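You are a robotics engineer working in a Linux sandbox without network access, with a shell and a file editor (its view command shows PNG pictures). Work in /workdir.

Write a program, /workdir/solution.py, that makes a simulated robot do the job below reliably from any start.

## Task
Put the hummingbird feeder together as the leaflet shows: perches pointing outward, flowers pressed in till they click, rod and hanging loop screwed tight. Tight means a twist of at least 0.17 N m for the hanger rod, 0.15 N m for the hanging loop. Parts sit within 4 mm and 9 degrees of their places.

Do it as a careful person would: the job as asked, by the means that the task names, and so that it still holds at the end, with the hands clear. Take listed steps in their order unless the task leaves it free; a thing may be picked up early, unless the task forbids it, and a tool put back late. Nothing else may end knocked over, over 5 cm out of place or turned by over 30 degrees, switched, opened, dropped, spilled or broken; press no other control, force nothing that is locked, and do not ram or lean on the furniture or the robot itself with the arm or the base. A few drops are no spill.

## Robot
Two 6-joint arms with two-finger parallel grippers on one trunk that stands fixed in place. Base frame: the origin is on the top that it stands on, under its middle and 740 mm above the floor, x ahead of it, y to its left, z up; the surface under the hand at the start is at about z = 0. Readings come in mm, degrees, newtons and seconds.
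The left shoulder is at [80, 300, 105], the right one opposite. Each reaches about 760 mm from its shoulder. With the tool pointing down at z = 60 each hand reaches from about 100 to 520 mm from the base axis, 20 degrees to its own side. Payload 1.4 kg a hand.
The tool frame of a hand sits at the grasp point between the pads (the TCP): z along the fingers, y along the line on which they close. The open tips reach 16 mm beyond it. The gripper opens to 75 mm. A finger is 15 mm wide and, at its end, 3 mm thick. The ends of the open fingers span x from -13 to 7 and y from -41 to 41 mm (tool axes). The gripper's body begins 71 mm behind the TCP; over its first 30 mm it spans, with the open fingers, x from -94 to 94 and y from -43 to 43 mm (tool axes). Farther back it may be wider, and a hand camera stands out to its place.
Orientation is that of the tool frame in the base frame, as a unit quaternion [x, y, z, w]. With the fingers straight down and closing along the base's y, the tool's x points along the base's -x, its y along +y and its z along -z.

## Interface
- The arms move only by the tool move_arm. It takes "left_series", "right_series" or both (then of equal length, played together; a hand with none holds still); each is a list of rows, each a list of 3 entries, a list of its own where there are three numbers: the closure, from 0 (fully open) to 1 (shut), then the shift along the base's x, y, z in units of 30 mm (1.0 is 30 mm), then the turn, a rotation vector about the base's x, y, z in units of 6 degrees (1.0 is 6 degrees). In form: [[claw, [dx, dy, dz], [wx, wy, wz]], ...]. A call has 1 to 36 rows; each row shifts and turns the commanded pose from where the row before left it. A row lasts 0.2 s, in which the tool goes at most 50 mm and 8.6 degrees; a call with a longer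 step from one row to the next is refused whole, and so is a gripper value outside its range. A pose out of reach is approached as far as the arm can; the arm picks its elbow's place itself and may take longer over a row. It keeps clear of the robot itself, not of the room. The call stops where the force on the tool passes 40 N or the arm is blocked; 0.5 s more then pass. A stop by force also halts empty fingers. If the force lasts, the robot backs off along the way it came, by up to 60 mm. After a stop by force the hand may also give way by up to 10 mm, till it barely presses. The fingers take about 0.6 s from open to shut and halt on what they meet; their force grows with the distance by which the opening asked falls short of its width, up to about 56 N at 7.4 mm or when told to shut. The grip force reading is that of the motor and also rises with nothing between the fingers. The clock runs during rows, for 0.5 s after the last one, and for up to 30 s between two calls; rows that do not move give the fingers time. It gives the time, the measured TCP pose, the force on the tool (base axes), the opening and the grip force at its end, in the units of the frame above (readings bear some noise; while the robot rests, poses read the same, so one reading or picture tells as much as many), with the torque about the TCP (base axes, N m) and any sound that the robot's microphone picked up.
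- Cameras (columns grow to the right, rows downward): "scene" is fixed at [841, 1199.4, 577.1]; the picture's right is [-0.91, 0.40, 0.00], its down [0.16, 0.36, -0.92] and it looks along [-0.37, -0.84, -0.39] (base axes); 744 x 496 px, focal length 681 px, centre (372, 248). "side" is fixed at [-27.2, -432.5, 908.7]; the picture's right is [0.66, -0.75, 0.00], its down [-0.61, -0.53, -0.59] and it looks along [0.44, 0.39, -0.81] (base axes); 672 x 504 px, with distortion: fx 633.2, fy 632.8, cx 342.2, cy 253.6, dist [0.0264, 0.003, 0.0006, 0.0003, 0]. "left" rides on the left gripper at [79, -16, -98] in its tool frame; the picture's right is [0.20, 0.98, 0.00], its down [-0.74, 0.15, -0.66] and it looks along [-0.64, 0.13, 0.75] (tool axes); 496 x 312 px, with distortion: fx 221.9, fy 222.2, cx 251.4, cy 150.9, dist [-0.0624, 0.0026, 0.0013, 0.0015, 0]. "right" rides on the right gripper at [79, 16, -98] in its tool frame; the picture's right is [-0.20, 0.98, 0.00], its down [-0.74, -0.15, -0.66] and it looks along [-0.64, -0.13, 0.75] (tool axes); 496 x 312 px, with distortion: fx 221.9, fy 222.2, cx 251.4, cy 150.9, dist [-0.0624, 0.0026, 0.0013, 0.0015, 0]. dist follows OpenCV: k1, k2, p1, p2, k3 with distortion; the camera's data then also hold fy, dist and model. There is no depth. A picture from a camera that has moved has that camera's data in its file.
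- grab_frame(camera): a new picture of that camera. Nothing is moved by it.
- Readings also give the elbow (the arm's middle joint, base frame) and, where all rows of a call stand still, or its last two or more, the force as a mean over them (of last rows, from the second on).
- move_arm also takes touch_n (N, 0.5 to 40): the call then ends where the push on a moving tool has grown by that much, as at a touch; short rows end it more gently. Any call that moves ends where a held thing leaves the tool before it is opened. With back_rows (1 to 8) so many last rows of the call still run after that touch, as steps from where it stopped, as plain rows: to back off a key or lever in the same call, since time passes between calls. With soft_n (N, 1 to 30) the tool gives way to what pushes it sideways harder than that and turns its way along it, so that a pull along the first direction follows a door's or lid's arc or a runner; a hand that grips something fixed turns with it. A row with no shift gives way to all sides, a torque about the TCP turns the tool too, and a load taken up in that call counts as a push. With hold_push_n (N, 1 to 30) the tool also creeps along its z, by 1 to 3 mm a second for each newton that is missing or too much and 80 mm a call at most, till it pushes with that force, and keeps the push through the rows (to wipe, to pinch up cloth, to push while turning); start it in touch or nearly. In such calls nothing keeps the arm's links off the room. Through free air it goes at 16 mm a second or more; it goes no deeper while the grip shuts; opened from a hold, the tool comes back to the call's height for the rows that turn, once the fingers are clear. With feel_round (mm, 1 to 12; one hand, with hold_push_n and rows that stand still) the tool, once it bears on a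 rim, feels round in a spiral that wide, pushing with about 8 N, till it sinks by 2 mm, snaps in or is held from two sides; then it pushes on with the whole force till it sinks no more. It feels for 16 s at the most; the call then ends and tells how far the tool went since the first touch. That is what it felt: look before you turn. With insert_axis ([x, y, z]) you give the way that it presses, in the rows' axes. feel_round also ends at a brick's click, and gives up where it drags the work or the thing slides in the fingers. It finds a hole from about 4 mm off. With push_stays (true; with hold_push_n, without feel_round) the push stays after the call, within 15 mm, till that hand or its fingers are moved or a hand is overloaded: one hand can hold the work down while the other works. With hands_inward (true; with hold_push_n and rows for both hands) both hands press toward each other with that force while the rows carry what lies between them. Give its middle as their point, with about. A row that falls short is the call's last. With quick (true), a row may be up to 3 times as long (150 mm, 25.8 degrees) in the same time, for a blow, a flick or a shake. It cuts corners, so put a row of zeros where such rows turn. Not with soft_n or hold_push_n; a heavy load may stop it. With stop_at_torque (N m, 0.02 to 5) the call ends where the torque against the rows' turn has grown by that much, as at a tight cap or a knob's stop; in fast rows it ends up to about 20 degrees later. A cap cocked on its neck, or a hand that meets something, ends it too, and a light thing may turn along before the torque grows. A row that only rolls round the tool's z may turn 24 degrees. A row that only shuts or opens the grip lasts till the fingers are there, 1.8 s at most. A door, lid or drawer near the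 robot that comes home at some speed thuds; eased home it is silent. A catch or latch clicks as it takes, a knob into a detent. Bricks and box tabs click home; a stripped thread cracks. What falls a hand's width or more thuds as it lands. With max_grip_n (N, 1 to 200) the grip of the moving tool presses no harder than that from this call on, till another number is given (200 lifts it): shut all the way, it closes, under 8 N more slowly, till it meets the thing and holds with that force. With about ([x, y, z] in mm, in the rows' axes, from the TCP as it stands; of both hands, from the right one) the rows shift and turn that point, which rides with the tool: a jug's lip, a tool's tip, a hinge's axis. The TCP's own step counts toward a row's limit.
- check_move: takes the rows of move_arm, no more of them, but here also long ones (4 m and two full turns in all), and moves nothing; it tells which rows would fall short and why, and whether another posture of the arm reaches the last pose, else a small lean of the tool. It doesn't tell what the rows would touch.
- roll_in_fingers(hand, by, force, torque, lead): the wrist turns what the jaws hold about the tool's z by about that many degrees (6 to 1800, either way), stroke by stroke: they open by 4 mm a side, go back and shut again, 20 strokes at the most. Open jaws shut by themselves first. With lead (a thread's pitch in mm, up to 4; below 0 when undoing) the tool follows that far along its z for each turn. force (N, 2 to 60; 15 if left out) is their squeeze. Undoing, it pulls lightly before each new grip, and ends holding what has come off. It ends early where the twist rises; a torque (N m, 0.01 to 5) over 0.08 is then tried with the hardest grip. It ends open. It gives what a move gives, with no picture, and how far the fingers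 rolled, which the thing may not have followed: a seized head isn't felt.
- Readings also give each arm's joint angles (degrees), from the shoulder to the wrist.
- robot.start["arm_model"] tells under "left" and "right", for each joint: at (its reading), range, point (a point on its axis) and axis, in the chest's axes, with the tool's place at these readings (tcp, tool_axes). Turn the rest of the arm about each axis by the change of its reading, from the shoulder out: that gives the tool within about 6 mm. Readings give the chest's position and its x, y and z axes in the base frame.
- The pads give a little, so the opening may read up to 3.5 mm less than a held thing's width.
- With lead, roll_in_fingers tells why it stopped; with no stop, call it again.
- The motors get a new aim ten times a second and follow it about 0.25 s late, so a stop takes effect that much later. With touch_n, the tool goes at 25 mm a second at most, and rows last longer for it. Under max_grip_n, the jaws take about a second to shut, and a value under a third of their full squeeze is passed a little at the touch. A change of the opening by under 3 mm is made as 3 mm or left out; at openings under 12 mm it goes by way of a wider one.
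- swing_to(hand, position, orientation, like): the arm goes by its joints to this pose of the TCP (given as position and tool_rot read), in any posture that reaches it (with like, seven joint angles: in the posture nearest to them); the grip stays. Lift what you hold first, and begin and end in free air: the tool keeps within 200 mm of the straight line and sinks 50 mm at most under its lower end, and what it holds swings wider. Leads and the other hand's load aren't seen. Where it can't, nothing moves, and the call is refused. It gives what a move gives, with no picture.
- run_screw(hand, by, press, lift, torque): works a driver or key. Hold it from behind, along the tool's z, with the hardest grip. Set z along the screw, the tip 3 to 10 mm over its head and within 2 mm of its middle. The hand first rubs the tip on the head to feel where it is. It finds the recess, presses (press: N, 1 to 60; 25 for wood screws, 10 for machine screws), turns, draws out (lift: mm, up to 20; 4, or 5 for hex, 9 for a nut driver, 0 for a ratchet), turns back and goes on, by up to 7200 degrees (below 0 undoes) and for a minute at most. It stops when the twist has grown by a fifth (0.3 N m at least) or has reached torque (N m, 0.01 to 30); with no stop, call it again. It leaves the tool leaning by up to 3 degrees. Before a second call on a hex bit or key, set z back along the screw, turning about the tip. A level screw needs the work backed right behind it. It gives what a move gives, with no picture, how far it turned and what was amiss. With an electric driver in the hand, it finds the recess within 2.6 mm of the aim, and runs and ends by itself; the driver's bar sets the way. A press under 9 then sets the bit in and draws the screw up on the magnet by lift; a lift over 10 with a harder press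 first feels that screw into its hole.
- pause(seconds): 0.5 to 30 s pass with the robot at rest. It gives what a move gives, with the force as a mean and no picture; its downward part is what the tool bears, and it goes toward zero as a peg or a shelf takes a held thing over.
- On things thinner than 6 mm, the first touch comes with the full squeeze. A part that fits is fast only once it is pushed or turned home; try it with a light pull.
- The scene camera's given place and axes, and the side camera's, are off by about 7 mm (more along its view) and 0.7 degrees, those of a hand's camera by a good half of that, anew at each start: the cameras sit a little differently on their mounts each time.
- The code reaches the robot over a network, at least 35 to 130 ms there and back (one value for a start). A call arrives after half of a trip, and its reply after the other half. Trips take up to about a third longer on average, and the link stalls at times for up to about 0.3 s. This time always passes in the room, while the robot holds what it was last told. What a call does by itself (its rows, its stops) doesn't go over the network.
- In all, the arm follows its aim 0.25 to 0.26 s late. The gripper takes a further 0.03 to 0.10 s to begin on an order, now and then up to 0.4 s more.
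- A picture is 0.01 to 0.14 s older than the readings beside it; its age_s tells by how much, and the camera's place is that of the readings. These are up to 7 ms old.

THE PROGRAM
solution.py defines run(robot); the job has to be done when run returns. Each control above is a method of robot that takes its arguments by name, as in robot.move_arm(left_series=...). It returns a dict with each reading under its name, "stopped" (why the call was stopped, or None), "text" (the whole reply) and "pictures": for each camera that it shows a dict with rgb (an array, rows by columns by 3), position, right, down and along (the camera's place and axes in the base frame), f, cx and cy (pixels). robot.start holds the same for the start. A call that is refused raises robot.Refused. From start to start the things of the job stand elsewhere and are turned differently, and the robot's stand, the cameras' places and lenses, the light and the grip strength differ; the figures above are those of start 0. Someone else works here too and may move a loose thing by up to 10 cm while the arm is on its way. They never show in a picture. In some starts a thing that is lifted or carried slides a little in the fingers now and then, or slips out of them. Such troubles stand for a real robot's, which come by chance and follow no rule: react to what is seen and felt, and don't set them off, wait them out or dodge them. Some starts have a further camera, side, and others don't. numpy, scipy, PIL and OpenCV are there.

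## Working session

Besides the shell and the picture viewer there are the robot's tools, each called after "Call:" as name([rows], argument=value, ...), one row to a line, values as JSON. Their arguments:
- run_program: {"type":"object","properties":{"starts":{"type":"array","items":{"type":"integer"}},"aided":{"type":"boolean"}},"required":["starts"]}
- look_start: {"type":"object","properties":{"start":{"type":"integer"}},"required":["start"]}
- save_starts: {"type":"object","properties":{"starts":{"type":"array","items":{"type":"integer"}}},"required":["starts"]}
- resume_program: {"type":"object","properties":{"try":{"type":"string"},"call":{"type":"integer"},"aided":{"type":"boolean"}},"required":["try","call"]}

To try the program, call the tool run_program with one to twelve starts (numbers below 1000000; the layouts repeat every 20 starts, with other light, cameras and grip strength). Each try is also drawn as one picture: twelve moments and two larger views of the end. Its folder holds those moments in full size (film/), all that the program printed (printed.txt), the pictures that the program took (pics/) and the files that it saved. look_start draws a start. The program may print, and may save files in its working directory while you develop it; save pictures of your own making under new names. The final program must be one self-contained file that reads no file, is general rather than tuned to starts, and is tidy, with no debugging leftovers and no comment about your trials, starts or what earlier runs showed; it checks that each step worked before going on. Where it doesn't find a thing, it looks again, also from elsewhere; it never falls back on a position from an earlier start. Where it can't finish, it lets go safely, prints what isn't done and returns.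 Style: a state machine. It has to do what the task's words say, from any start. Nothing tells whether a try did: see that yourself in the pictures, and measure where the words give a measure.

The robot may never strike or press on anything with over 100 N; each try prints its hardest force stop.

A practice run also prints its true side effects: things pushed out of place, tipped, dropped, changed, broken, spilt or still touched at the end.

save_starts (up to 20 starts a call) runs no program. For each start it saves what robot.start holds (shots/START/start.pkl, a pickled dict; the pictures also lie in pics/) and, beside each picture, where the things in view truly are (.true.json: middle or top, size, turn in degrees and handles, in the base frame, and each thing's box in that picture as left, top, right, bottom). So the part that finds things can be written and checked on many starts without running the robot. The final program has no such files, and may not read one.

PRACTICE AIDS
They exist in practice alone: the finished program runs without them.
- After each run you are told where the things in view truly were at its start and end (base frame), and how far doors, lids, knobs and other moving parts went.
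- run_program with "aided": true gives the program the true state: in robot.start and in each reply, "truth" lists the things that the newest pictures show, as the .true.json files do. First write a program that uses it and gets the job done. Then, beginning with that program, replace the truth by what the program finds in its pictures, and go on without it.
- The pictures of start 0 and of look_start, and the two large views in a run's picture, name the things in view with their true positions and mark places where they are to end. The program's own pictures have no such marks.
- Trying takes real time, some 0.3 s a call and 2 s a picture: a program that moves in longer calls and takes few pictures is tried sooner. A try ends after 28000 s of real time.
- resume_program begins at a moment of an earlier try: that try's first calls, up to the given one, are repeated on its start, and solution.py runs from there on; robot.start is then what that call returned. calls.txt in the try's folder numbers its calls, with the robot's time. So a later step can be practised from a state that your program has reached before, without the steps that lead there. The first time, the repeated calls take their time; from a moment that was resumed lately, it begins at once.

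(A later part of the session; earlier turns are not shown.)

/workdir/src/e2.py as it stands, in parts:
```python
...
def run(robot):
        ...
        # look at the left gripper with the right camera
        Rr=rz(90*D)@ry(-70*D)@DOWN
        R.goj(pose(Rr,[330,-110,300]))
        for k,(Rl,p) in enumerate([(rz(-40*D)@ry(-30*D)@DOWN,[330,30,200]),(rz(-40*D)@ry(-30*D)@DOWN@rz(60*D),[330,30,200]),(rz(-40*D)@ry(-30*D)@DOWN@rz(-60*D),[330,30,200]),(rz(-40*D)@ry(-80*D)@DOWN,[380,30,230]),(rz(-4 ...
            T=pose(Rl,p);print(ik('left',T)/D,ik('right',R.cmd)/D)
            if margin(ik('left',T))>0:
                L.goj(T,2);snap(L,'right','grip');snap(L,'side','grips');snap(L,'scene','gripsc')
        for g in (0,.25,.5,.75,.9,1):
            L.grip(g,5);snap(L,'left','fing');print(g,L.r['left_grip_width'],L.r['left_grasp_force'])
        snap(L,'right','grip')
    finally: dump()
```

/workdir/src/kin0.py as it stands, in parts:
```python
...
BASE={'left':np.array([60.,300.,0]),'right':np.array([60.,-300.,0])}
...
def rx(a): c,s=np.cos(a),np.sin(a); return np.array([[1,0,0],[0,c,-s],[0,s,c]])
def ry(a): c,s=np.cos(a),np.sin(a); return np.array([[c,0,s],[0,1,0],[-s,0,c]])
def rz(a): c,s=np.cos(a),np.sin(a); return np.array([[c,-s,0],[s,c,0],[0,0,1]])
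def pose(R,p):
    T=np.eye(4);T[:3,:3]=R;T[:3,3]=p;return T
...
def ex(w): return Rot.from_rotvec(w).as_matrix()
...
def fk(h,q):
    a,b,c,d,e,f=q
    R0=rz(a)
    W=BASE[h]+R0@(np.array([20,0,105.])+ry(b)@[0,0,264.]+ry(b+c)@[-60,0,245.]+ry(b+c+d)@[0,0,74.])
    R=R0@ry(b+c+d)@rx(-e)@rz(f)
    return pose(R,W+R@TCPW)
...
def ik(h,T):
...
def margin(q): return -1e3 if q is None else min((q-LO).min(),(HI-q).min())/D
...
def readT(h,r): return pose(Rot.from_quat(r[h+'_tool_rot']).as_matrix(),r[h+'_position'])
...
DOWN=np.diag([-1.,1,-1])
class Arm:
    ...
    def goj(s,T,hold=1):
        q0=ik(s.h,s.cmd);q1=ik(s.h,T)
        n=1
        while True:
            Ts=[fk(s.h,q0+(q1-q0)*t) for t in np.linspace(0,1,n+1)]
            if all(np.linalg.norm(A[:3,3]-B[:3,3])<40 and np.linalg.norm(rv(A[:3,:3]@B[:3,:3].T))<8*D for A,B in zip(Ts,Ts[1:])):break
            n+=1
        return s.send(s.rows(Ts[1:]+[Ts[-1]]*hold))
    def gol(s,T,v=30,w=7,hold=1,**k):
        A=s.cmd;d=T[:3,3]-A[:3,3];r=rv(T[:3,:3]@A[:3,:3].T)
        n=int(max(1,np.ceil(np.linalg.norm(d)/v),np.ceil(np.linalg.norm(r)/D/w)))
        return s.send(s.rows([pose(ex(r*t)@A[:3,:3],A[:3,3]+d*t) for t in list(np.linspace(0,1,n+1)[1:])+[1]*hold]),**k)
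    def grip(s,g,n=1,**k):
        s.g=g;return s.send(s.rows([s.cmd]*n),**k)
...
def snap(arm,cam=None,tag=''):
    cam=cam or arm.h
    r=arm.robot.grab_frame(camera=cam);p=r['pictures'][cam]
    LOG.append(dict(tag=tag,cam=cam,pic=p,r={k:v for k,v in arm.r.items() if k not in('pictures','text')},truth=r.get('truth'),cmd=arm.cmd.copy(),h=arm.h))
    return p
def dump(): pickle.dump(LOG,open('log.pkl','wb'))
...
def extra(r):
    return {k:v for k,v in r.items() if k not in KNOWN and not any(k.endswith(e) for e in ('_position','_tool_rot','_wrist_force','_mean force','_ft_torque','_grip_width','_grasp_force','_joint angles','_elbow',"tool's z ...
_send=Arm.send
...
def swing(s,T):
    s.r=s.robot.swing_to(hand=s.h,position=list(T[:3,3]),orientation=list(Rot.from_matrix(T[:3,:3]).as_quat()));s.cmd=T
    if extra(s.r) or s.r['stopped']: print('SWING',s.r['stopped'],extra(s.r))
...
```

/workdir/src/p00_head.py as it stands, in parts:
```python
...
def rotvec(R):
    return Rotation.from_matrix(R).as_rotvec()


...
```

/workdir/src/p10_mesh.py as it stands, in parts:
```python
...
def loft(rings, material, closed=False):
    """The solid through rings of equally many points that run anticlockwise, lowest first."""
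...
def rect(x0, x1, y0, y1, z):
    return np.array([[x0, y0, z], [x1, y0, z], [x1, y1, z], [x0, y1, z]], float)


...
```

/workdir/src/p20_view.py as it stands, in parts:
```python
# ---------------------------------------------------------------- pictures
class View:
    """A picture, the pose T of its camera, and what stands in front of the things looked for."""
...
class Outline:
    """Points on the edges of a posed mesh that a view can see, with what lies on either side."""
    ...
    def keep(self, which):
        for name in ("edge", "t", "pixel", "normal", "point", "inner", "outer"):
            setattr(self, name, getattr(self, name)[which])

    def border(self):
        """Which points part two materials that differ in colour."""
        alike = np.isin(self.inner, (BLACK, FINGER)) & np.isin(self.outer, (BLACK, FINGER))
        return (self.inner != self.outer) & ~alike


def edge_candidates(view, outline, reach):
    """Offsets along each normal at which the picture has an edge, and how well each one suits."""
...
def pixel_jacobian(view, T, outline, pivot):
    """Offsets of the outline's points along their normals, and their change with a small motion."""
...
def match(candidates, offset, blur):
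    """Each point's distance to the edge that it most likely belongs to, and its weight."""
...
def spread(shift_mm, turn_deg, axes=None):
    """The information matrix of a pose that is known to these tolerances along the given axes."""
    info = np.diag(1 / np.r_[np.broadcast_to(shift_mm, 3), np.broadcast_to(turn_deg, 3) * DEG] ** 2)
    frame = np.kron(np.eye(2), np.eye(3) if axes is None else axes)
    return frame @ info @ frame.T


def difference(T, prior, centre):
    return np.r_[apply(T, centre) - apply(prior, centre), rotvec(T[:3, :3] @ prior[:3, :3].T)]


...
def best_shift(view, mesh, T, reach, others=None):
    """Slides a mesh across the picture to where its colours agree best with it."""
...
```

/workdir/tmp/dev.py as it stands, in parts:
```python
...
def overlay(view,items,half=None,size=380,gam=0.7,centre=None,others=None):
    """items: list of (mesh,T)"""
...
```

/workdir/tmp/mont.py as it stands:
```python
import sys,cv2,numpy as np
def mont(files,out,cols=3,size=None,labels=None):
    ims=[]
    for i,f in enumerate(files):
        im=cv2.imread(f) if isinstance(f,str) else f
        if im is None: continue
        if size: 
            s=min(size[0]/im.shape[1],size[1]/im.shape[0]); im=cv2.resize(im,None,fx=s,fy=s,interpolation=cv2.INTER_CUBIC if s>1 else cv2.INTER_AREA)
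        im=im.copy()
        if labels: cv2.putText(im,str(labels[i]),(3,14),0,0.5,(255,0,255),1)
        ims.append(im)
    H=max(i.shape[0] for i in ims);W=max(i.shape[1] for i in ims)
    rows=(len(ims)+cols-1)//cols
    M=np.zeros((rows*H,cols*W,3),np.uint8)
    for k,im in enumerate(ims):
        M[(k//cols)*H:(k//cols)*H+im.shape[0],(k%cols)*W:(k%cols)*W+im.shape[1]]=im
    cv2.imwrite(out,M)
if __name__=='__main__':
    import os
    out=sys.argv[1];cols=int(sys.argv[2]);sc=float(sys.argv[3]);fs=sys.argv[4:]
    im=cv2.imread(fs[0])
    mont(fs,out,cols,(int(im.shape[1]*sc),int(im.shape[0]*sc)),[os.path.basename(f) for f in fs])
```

View /workdir/tmp/a.png

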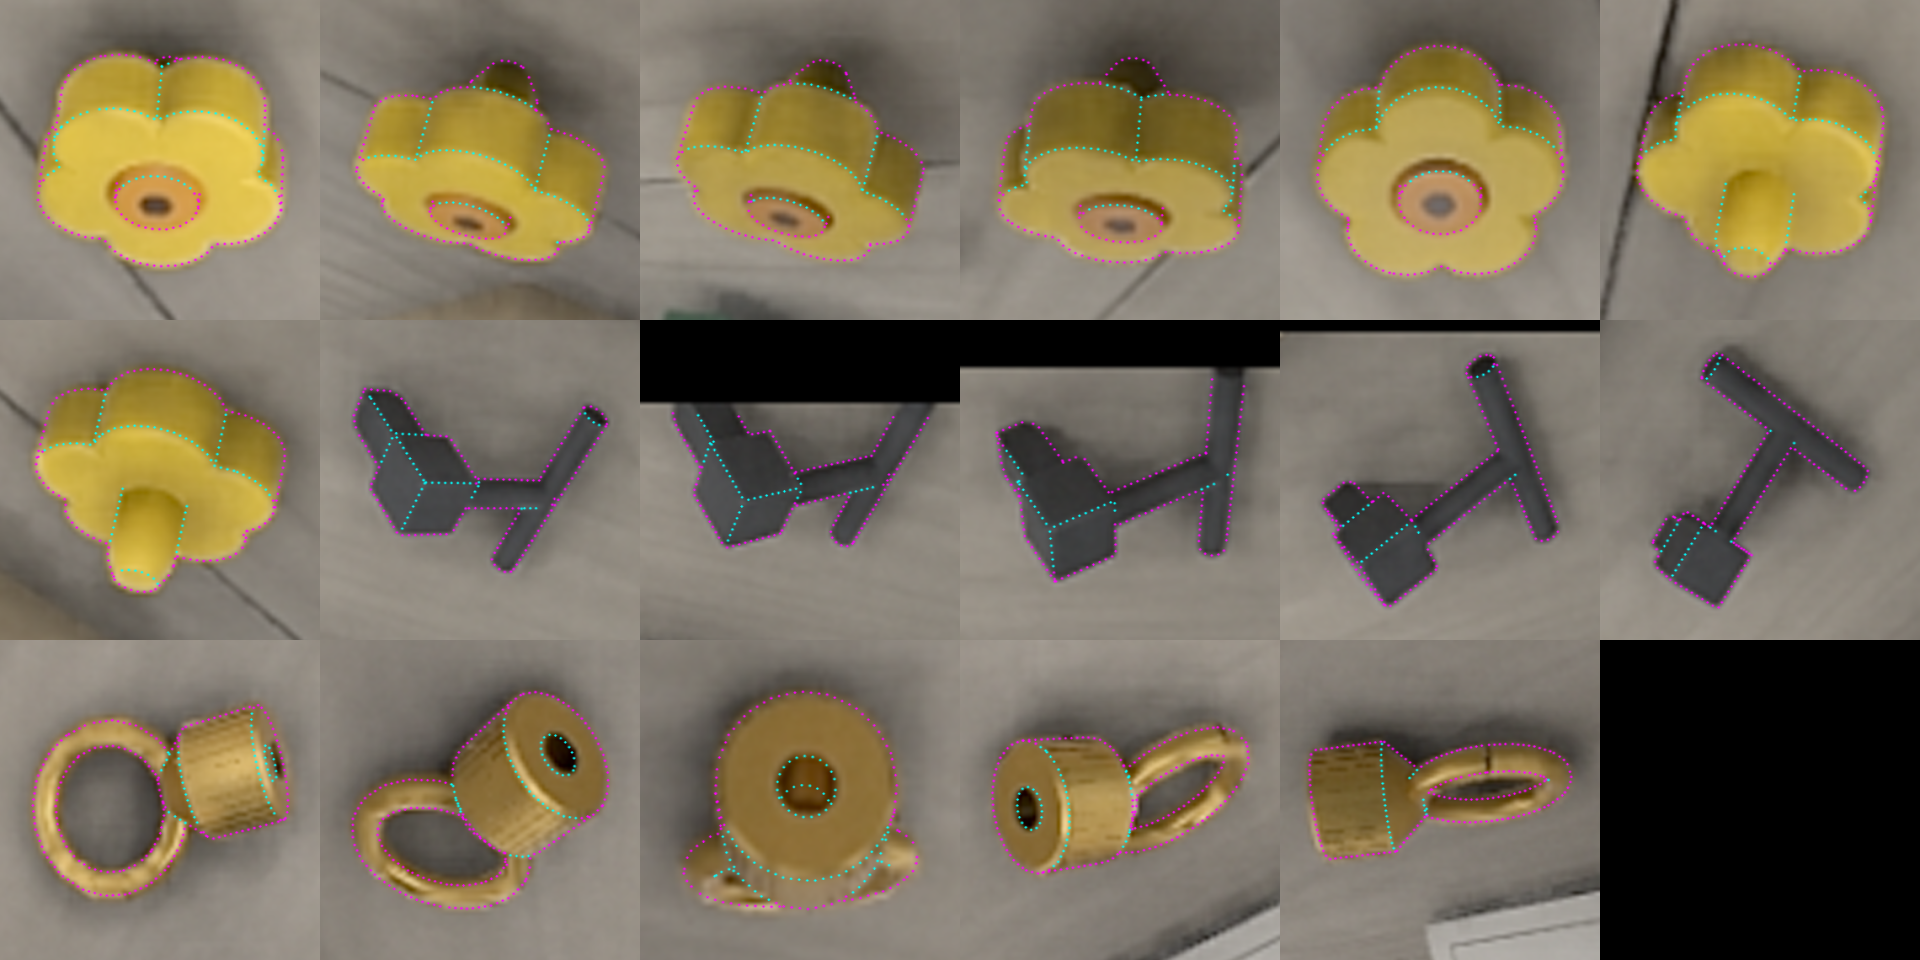

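```bash
cd /workdir; python3 - <<'E'
import sys; sys.path.insert(0,'tmp')
from dev import *
L=pickle.load(open('runs/004_start0/log.pkl','rb'));B=[l for l in L if l['tag']=='basin']
g=lambda im,s,gm=.5:(255*(cv2.resize(im[:,:,::-1],None,fx=s,fy=s,interpolation=cv2.INTER_CUBIC)/255.)**gm).astype(np.uint8)
a=g(B[6]['pic']['rgb'][:150,:320],3)
L2=pickle.load(open('runs/007_start0/log.pkl','rb'))
b=g(L2[8]['pic']['rgb'][10:190,200:420],2.5);c=g(L2[0]['pic']['rgb'][40:220,200:340],2.5)
L3=pickle.load(open('runs/006_start0/log.pkl','rb'));F=[l for l in L3 if l['tag']=='fing']
d=[g(F[i]['pic']['rgb'][80:,30:470],1.45) for i in (0,3,5)]
M=np.zeros((450+340,1920,3),np.uint8);M[:450,:960]=a;M[:450,960:1510]=b;M[:450,1520:1870]=c
for i,x in enumerate(d):M[452:452+x.shape[0],i*640:i*640+x.shape[1]]=x
cv2.imwrite('tmp/a.png',M)
E
```

```text
(no output)
```

View /workdir/tmp/a.png

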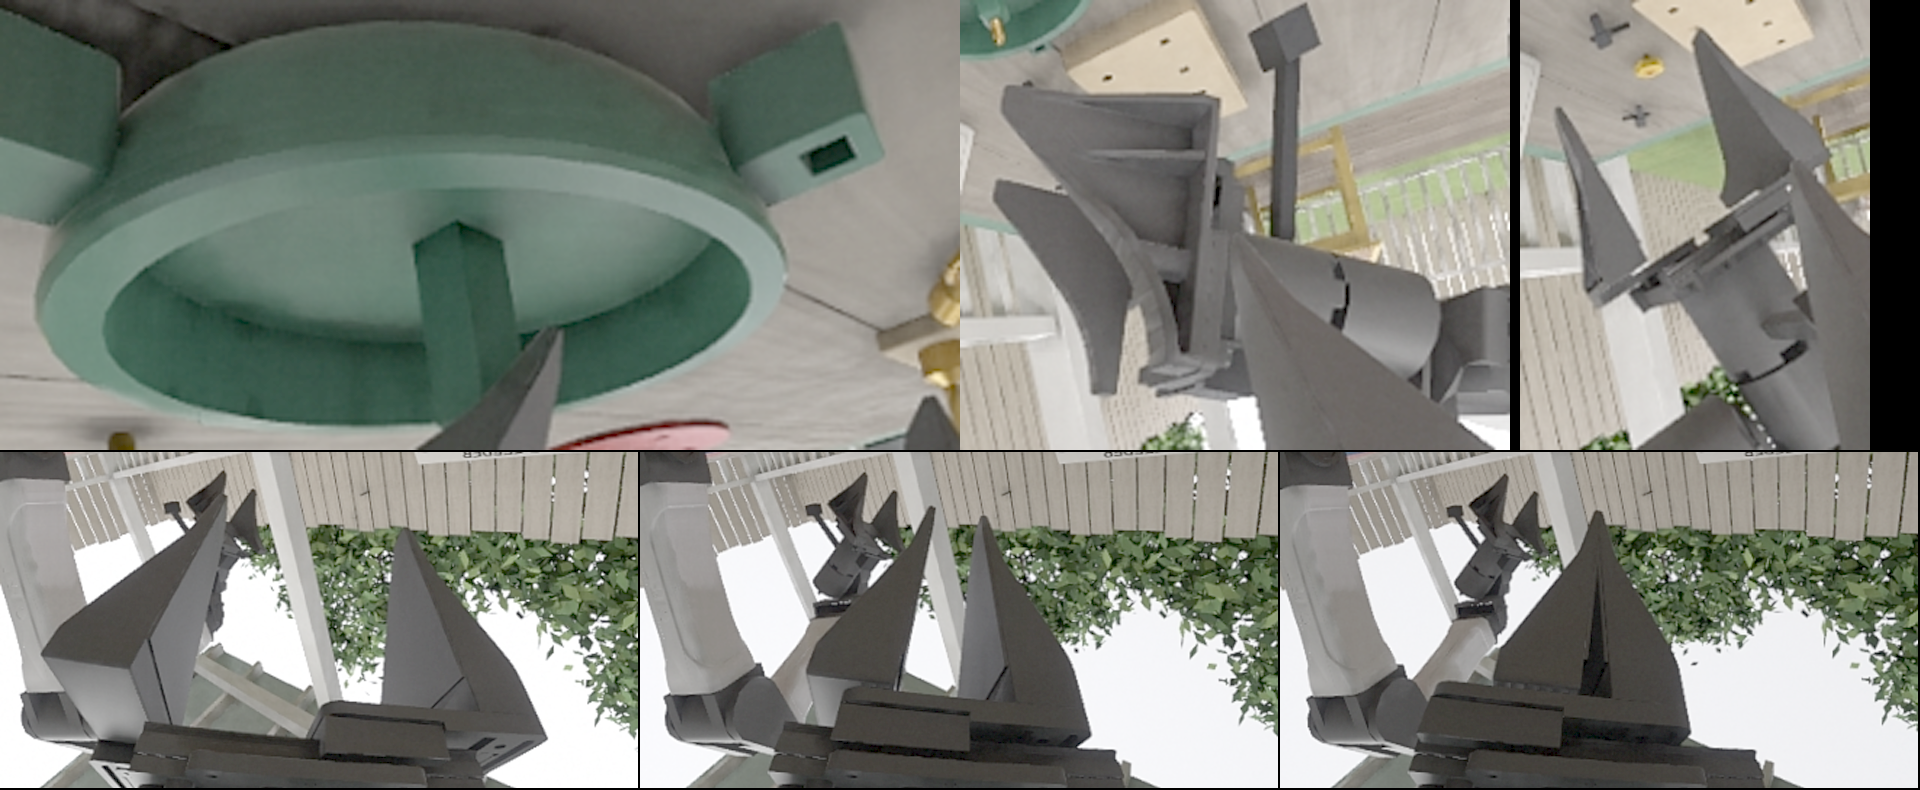

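```bash
cd /workdir; cat > tmp/c3.py <<'E'
from shapes import *
import shapes
sys.path.insert(0,'src');import kin0
ZS=[16,8,-5,-20,-35,-50,-62]
FP={}
for i,(a,b,t,n) in enumerate(zip([-4,-10,-17,-27,-42,-62,-80],[5,7,8,9,10,11,12],[1.5,4,8,13,18,22,24],[0,0,0,.3,.8,1.2,1.5])):
    FP.update({f'a{i}':a,f'b{i}':b,f't{i}':t,f'n{i}':n})
FP['z0']=16
def fingers(p,w):
    zs=[p['z0']]+ZS[1:]
    f=lambda s:loft([rect(p[f'a{i}'],p[f'b{i}'],*sorted((s*(w/2+p[f'n{i}']),s*(w/2+p[f't{i}']))),zs[i]) for i in range(6,-1,-1)],BLACK)
    return f(1)+f(-1)
views=[];Ts=[];W=[];I=[]
for s in range(20):
    d=pickle.load(open(f'shots/{s}/start.pkl','rb'))
    for h in ('left','right'):
        views.append(View(d['pictures'][h]));Ts.append(kin0.readT(h,d));W.append(75);I.append(spread(3,.4))
n0=len(views)
for l in [l for l in pickle.load(open('runs/007_start0/log.pkl','rb'))][:10]:
    v=View(l['pic']);v.blockers=fingers(FP,75).at(inv(v.T)@kin0.readT('right',l['r']));v.blockers.material[:]=FINGER
    views.append(v);Ts.append(kin0.readT('left',l['r']));W.append(l['r']['left_grip_width']);I.append(spread(6,2.5))
P0=list(Ts)
for i in range(n0,len(views)): Ts[i]=best_shift(views[i],fingers(FP,W[i]),Ts[i],14)
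p=dict(FP);keys=[k for k in p if k not in('n0','n1')]
for it in range(12):
    n=len(keys);H=np.eye(n)/9;g=np.array([FP[k]-p[k] for k in keys])/9;M={}
    for i,v in enumerate(views):
        w_=round(W[i])
        if w_ not in M:
            m=fingers(p,w_);M[w_]=m,[(fingers({**p,k:p[k]+.01},w_).V-m.V)/.01 for k in keys]
        m,dV=M[w_]
        T=Ts[i]=fit([v],m,Ts[i],I[i],reach=16 if it<2 and i<n0 else 4,prior=P0[i],centre=np.zeros(3)).T
        o=Outline(v,m,T,None,400);o.keep(o.border()&(o.point[:,2]>-58))
        blur=max(0.8,6*.7**it)
        off,J=pixel_jacobian(v,T,o,T[:3,3]);miss,w=match(edge_candidates(v,o,10 if it<5 else 4),off,blur)
        Jp=np.stack([(((d[o.edge[:,0]]*(1-o.t)+d[o.edge[:,1]]*o.t)@T[:3,:3].T)*J[:,:3]).sum(1) for d in dV],1)
        w=w*min(o.spacing/4,1)/(.7*blur)**2*(1 if i>=n0 else .2)
        A=J.T@(J*w[:,None])+I[i];B=J.T@(Jp*w[:,None]);Ai=np.linalg.inv(A)
        H+=Jp.T@(Jp*w[:,None])-B.T@Ai@B;g+=Jp.T@(w*miss)-B.T@Ai@(J.T@(w*miss)-I[i]@difference(T,P0[i],np.zeros(3)))
    for k,d in zip(keys,np.linalg.solve(H,g)):p[k]+=d
sd=dict(zip(keys,np.sqrt(np.diag(np.linalg.inv(H)))))
for c in 'abtn': print(c,' '.join('%.1f(%.1f)'%(p[f'{c}{i}'],sd.get(f'{c}{i}',0)) for i in range(7)))
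print(p['z0'])
E=np.array([np.r_[(inv(P0[i])@Ts[i])[:3,3],rotvec((inv(P0[i])@Ts[i])[:3,:3])/DEG] for i in range(n0)])
for k in (0,1):print(E[k::2].mean(0),E[k::2].std(0))
mont([overlay(views[i],[(fingers(p,W[i]),Ts[i])],size=470,gam=.55) for i in (0,3,n0,n0+2,n0+3,n0+4,n0+6,n0+8)],'tmp/a.png',4)
# stiffness
FR=pickle.load(open('runs/007_start0/fr.pkl','rb'))
for h in ('left','right'):
    A=[];B=[]
    for hh,qc,q,r in FR:
        if hh!=h:continue
        T=kin0.fk(h,q);J=np.stack([np.r_[(U[:3,3]-T[:3,3])/1000,rotvec(U[:3,:3]@T[:3,:3].T)]/1e-4 for U in [kin0.fk(h,q+1e-4*e) for e in np.eye(6)]],1)
        A.append(qc-q);B.append(-J.T@np.r_[r[h+'_wrist_force'],r[h+'_ft_torque']])
    A=np.array(A);B=np.array(B)
    for j in range(6):
        c=np.polyfit(A[:,j],B[:,j],1);print(h,j,c,(B[:,j]-np.polyval(c,A[:,j])).std().round(2),B[:,j].std().round(2))
E
python3 tmp/c3.py
```

```text
a -3.0(0.5) -7.8(0.5) -18.8(0.5) -32.3(0.5) -46.1(0.6) -71.2(0.7) -77.7(1.1)
b 7.2(0.4) 8.1(0.5) 7.7(0.4) 8.1(0.4) 7.8(0.4) 8.1(0.5) -0.7(0.7)
t 2.2(0.2) 3.1(0.2) 5.3(0.2) 9.0(0.2) 15.7(0.2) 21.7(0.3) 33.1(0.6)
n 0.0(0.0) 0.0(0.0) -0.0(0.1) 1.0(0.1) 2.0(0.1) 4.3(0.2) -4.1(0.6)
12.808120253746862
[-1.1  -0.64  2.18 -0.    0.05  0.06] [4.33 2.44 3.51 0.38 0.26 0.45]
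[-0.2   0.88  2.16  0.55  0.25  0.42] [3.01 2.13 4.07 0.34 0.4  0.33]
left 0 [20.99 -0.03] 0.27 0.29
left 1 [-1.52 -0.08] 0.46 0.47
left 2 [37.99 -0.03] 0.44 0.82
left 3 [-11.08  -0.02] 0.52 0.56
left 4 [ 1.13 -0.01] 0.11 0.11
left 5 [ 3.56 -0.01] 0.09 0.1
right 0 [-0.74 -0.01] 0.31 0.31
right 1 [-2.63 -0.06] 0.42 0.42
right 2 [41.74  0.19] 0.46 0.8
right 3 [-1.54  0.03] 0.58 0.58
right 4 [ 2.27 -0.01] 0.11 0.12
right 5 [1.85 0.  ] 0.07 0.08
```

View /workdir/tmp/a.png

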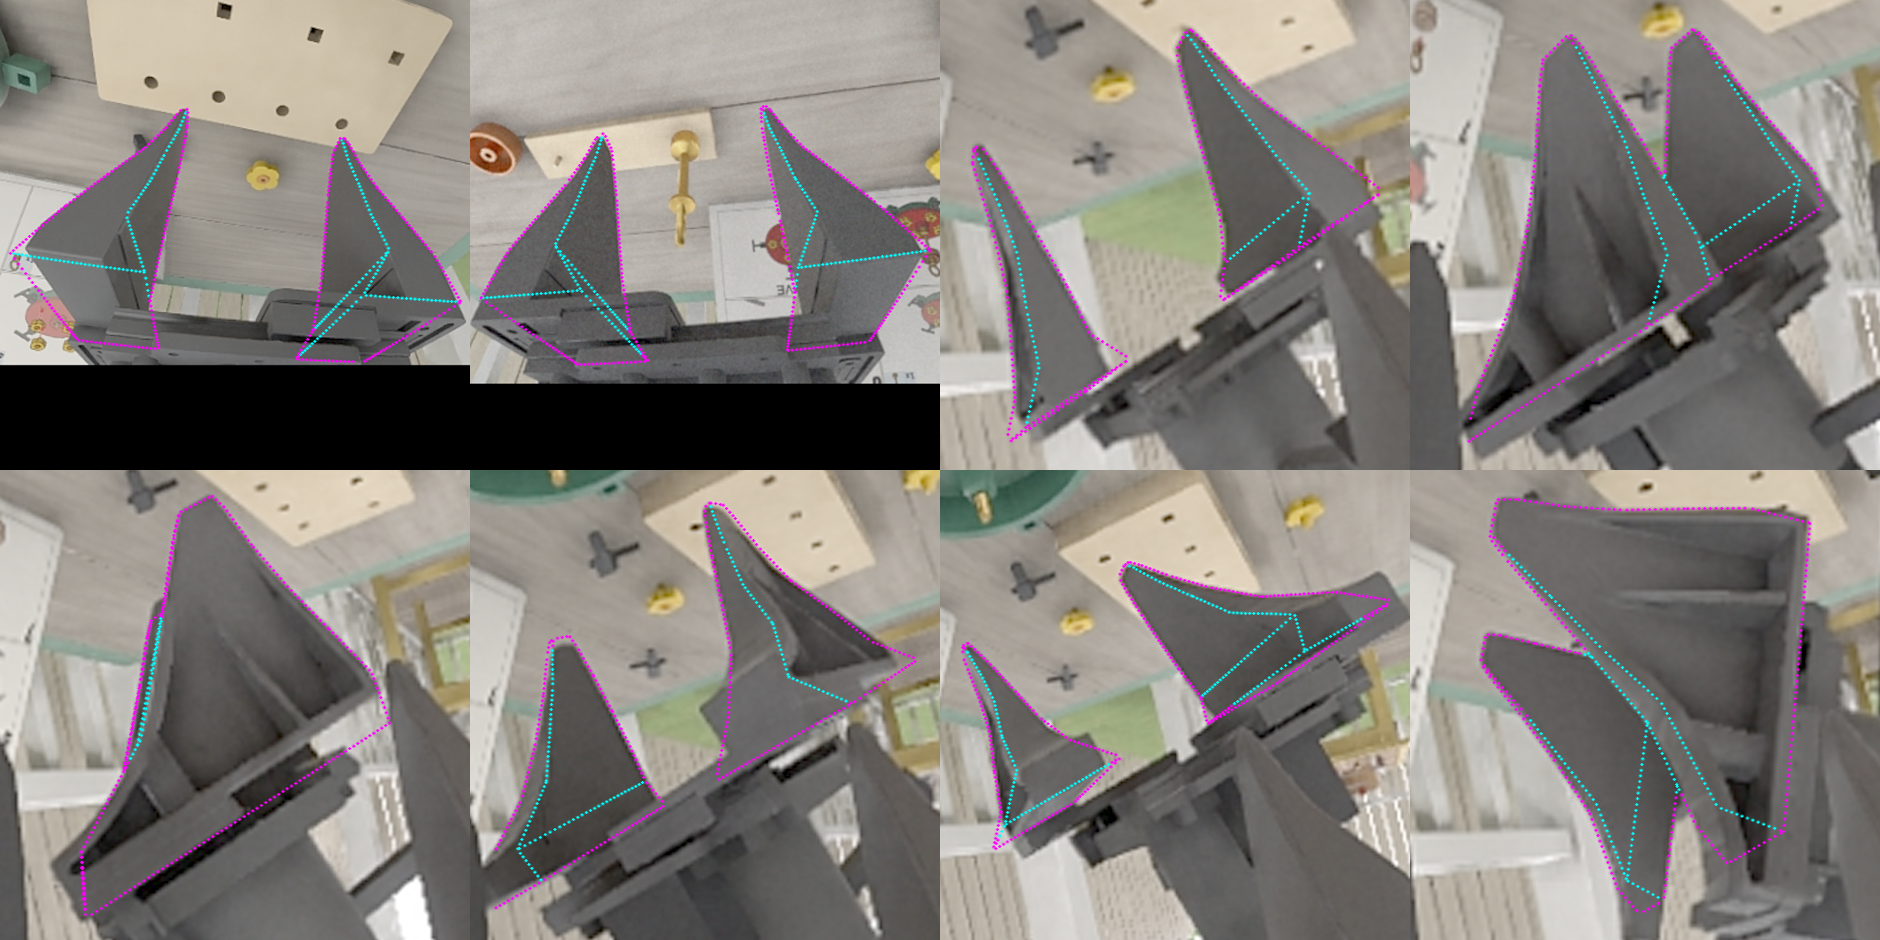

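```bash
cd /workdir; cat > src/e4.py <<'E'
import sys; sys.path.insert(0,'/workdir/src')
from kin0 import *
def run(robot):
    rng=np.random.default_rng(1)
    L=Arm(robot,'left');R=Arm(robot,'right')
    tr=robot.start['truth'];c=np.array([t for t in tr if t['name']=='feeder basin'][0]['centre'])
    lf=[t for t in tr if t['name']=='leaflet'];front=lf[0]['centre'][0]-110 if lf else 480
    H=lambda a:fk(a.h,np.array([20 if a.h=='left' else -20,-15,95,60,0,0])*D)
    PU=[]
    try:
        for a in (L,R): a.swing(H(a))
        for a in (L,R):
            C=[]
            while len(C)<22:
                az=rng.uniform(-np.pi,np.pi);t=rng.uniform(0,70)*D
                Rt=ex(t*np.array([np.cos(az),np.sin(az),0]))@rz(rng.uniform(-np.pi,np.pi))@DOWN
                d=rng.uniform(190,420);off=(a.X@np.array([rng.uniform(-.55,.55)*d,-.36*d,d,1]))[:3]
                T=pose(Rt,c-Rt@off);q=ik(a.h,T)
                if margin(q)<5 or abs(q[4])>60*D or abs(q[5])>105*D: continue
                P=np.array([(0,41,16),(0,-41,16),(104,20,-110),(104,-20,-110),(15,70,-71),(15,-70,-71),(-90,70,-71),(-90,-70,-71),(-120,0,-170)])@Rt.T+T[:3,3]
                if P[:,2].min()<(100 if a.h=='left' else 135) or (P[:,0]-P[:,2]*.4).max()>front-15 or (T@a.X)[2,3]<150: continue
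                if np.hypot(*(P[:,:2]-BASE[a.h][:2]).T).min()<130 or (P[:,1]*np.sign(BASE[a.h][1])).min()<-200 or P[:,0].min()<90: continue
                C.append((q[5],T))
            C.sort(key=lambda x:x[0]+rng.normal()*.3)
            for _,T in C:
                r=a.goj(T,3)
                if extra(r) or r['stopped']: a.swing(H(a));continue
                snap(a,tag='cal')
            a.swing(H(a))
            a.goj(fk(a.h,np.array([65 if a.h=='left' else -65,0,80,60,0,0])*D))
            for g in (0,.45,.8):
                a.grip(g,4);snap(a,tag='fing')
            a.grip(0,1)
            a.goj(H(a))
        for a in (L,R):
            s=1 if a.h=='left' else -1
            for Rt,p in ((rz(s*80*D)@DOWN,[90,s*570,0]),(rz(s*80*D)@ry(-40*D)@DOWN,[90,s*640,0]),(rz(s*80*D)@rx(30*D)@ry(-10*D)@DOWN,[130,s*600,0])):
                a.g=1;a.goj(fk(a.h,np.array([s*70,0,80,60,0,0])*D));a.goj(pose(Rt,np.array(p)+[0,0,50]))
                for z in (25,18,12,6,0,-6,-12,-18,-24):
                    r=a.gol(pose(Rt,np.array(p)+[0,0,z]),v=8,hold=4);PU.append((a.h,a.cmd,r))
                    if r['stopped']:break
                a.gol(pose(Rt,np.array(p)+[0,0,60]));a.swing(fk(a.h,np.array([s*70,0,80,60,0,0])*D))
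    finally: dump();pickle.dump(PU,open('pu.pkl','wb'))
E
cp src/e4.py solution.py
```

```text
(no output)
```

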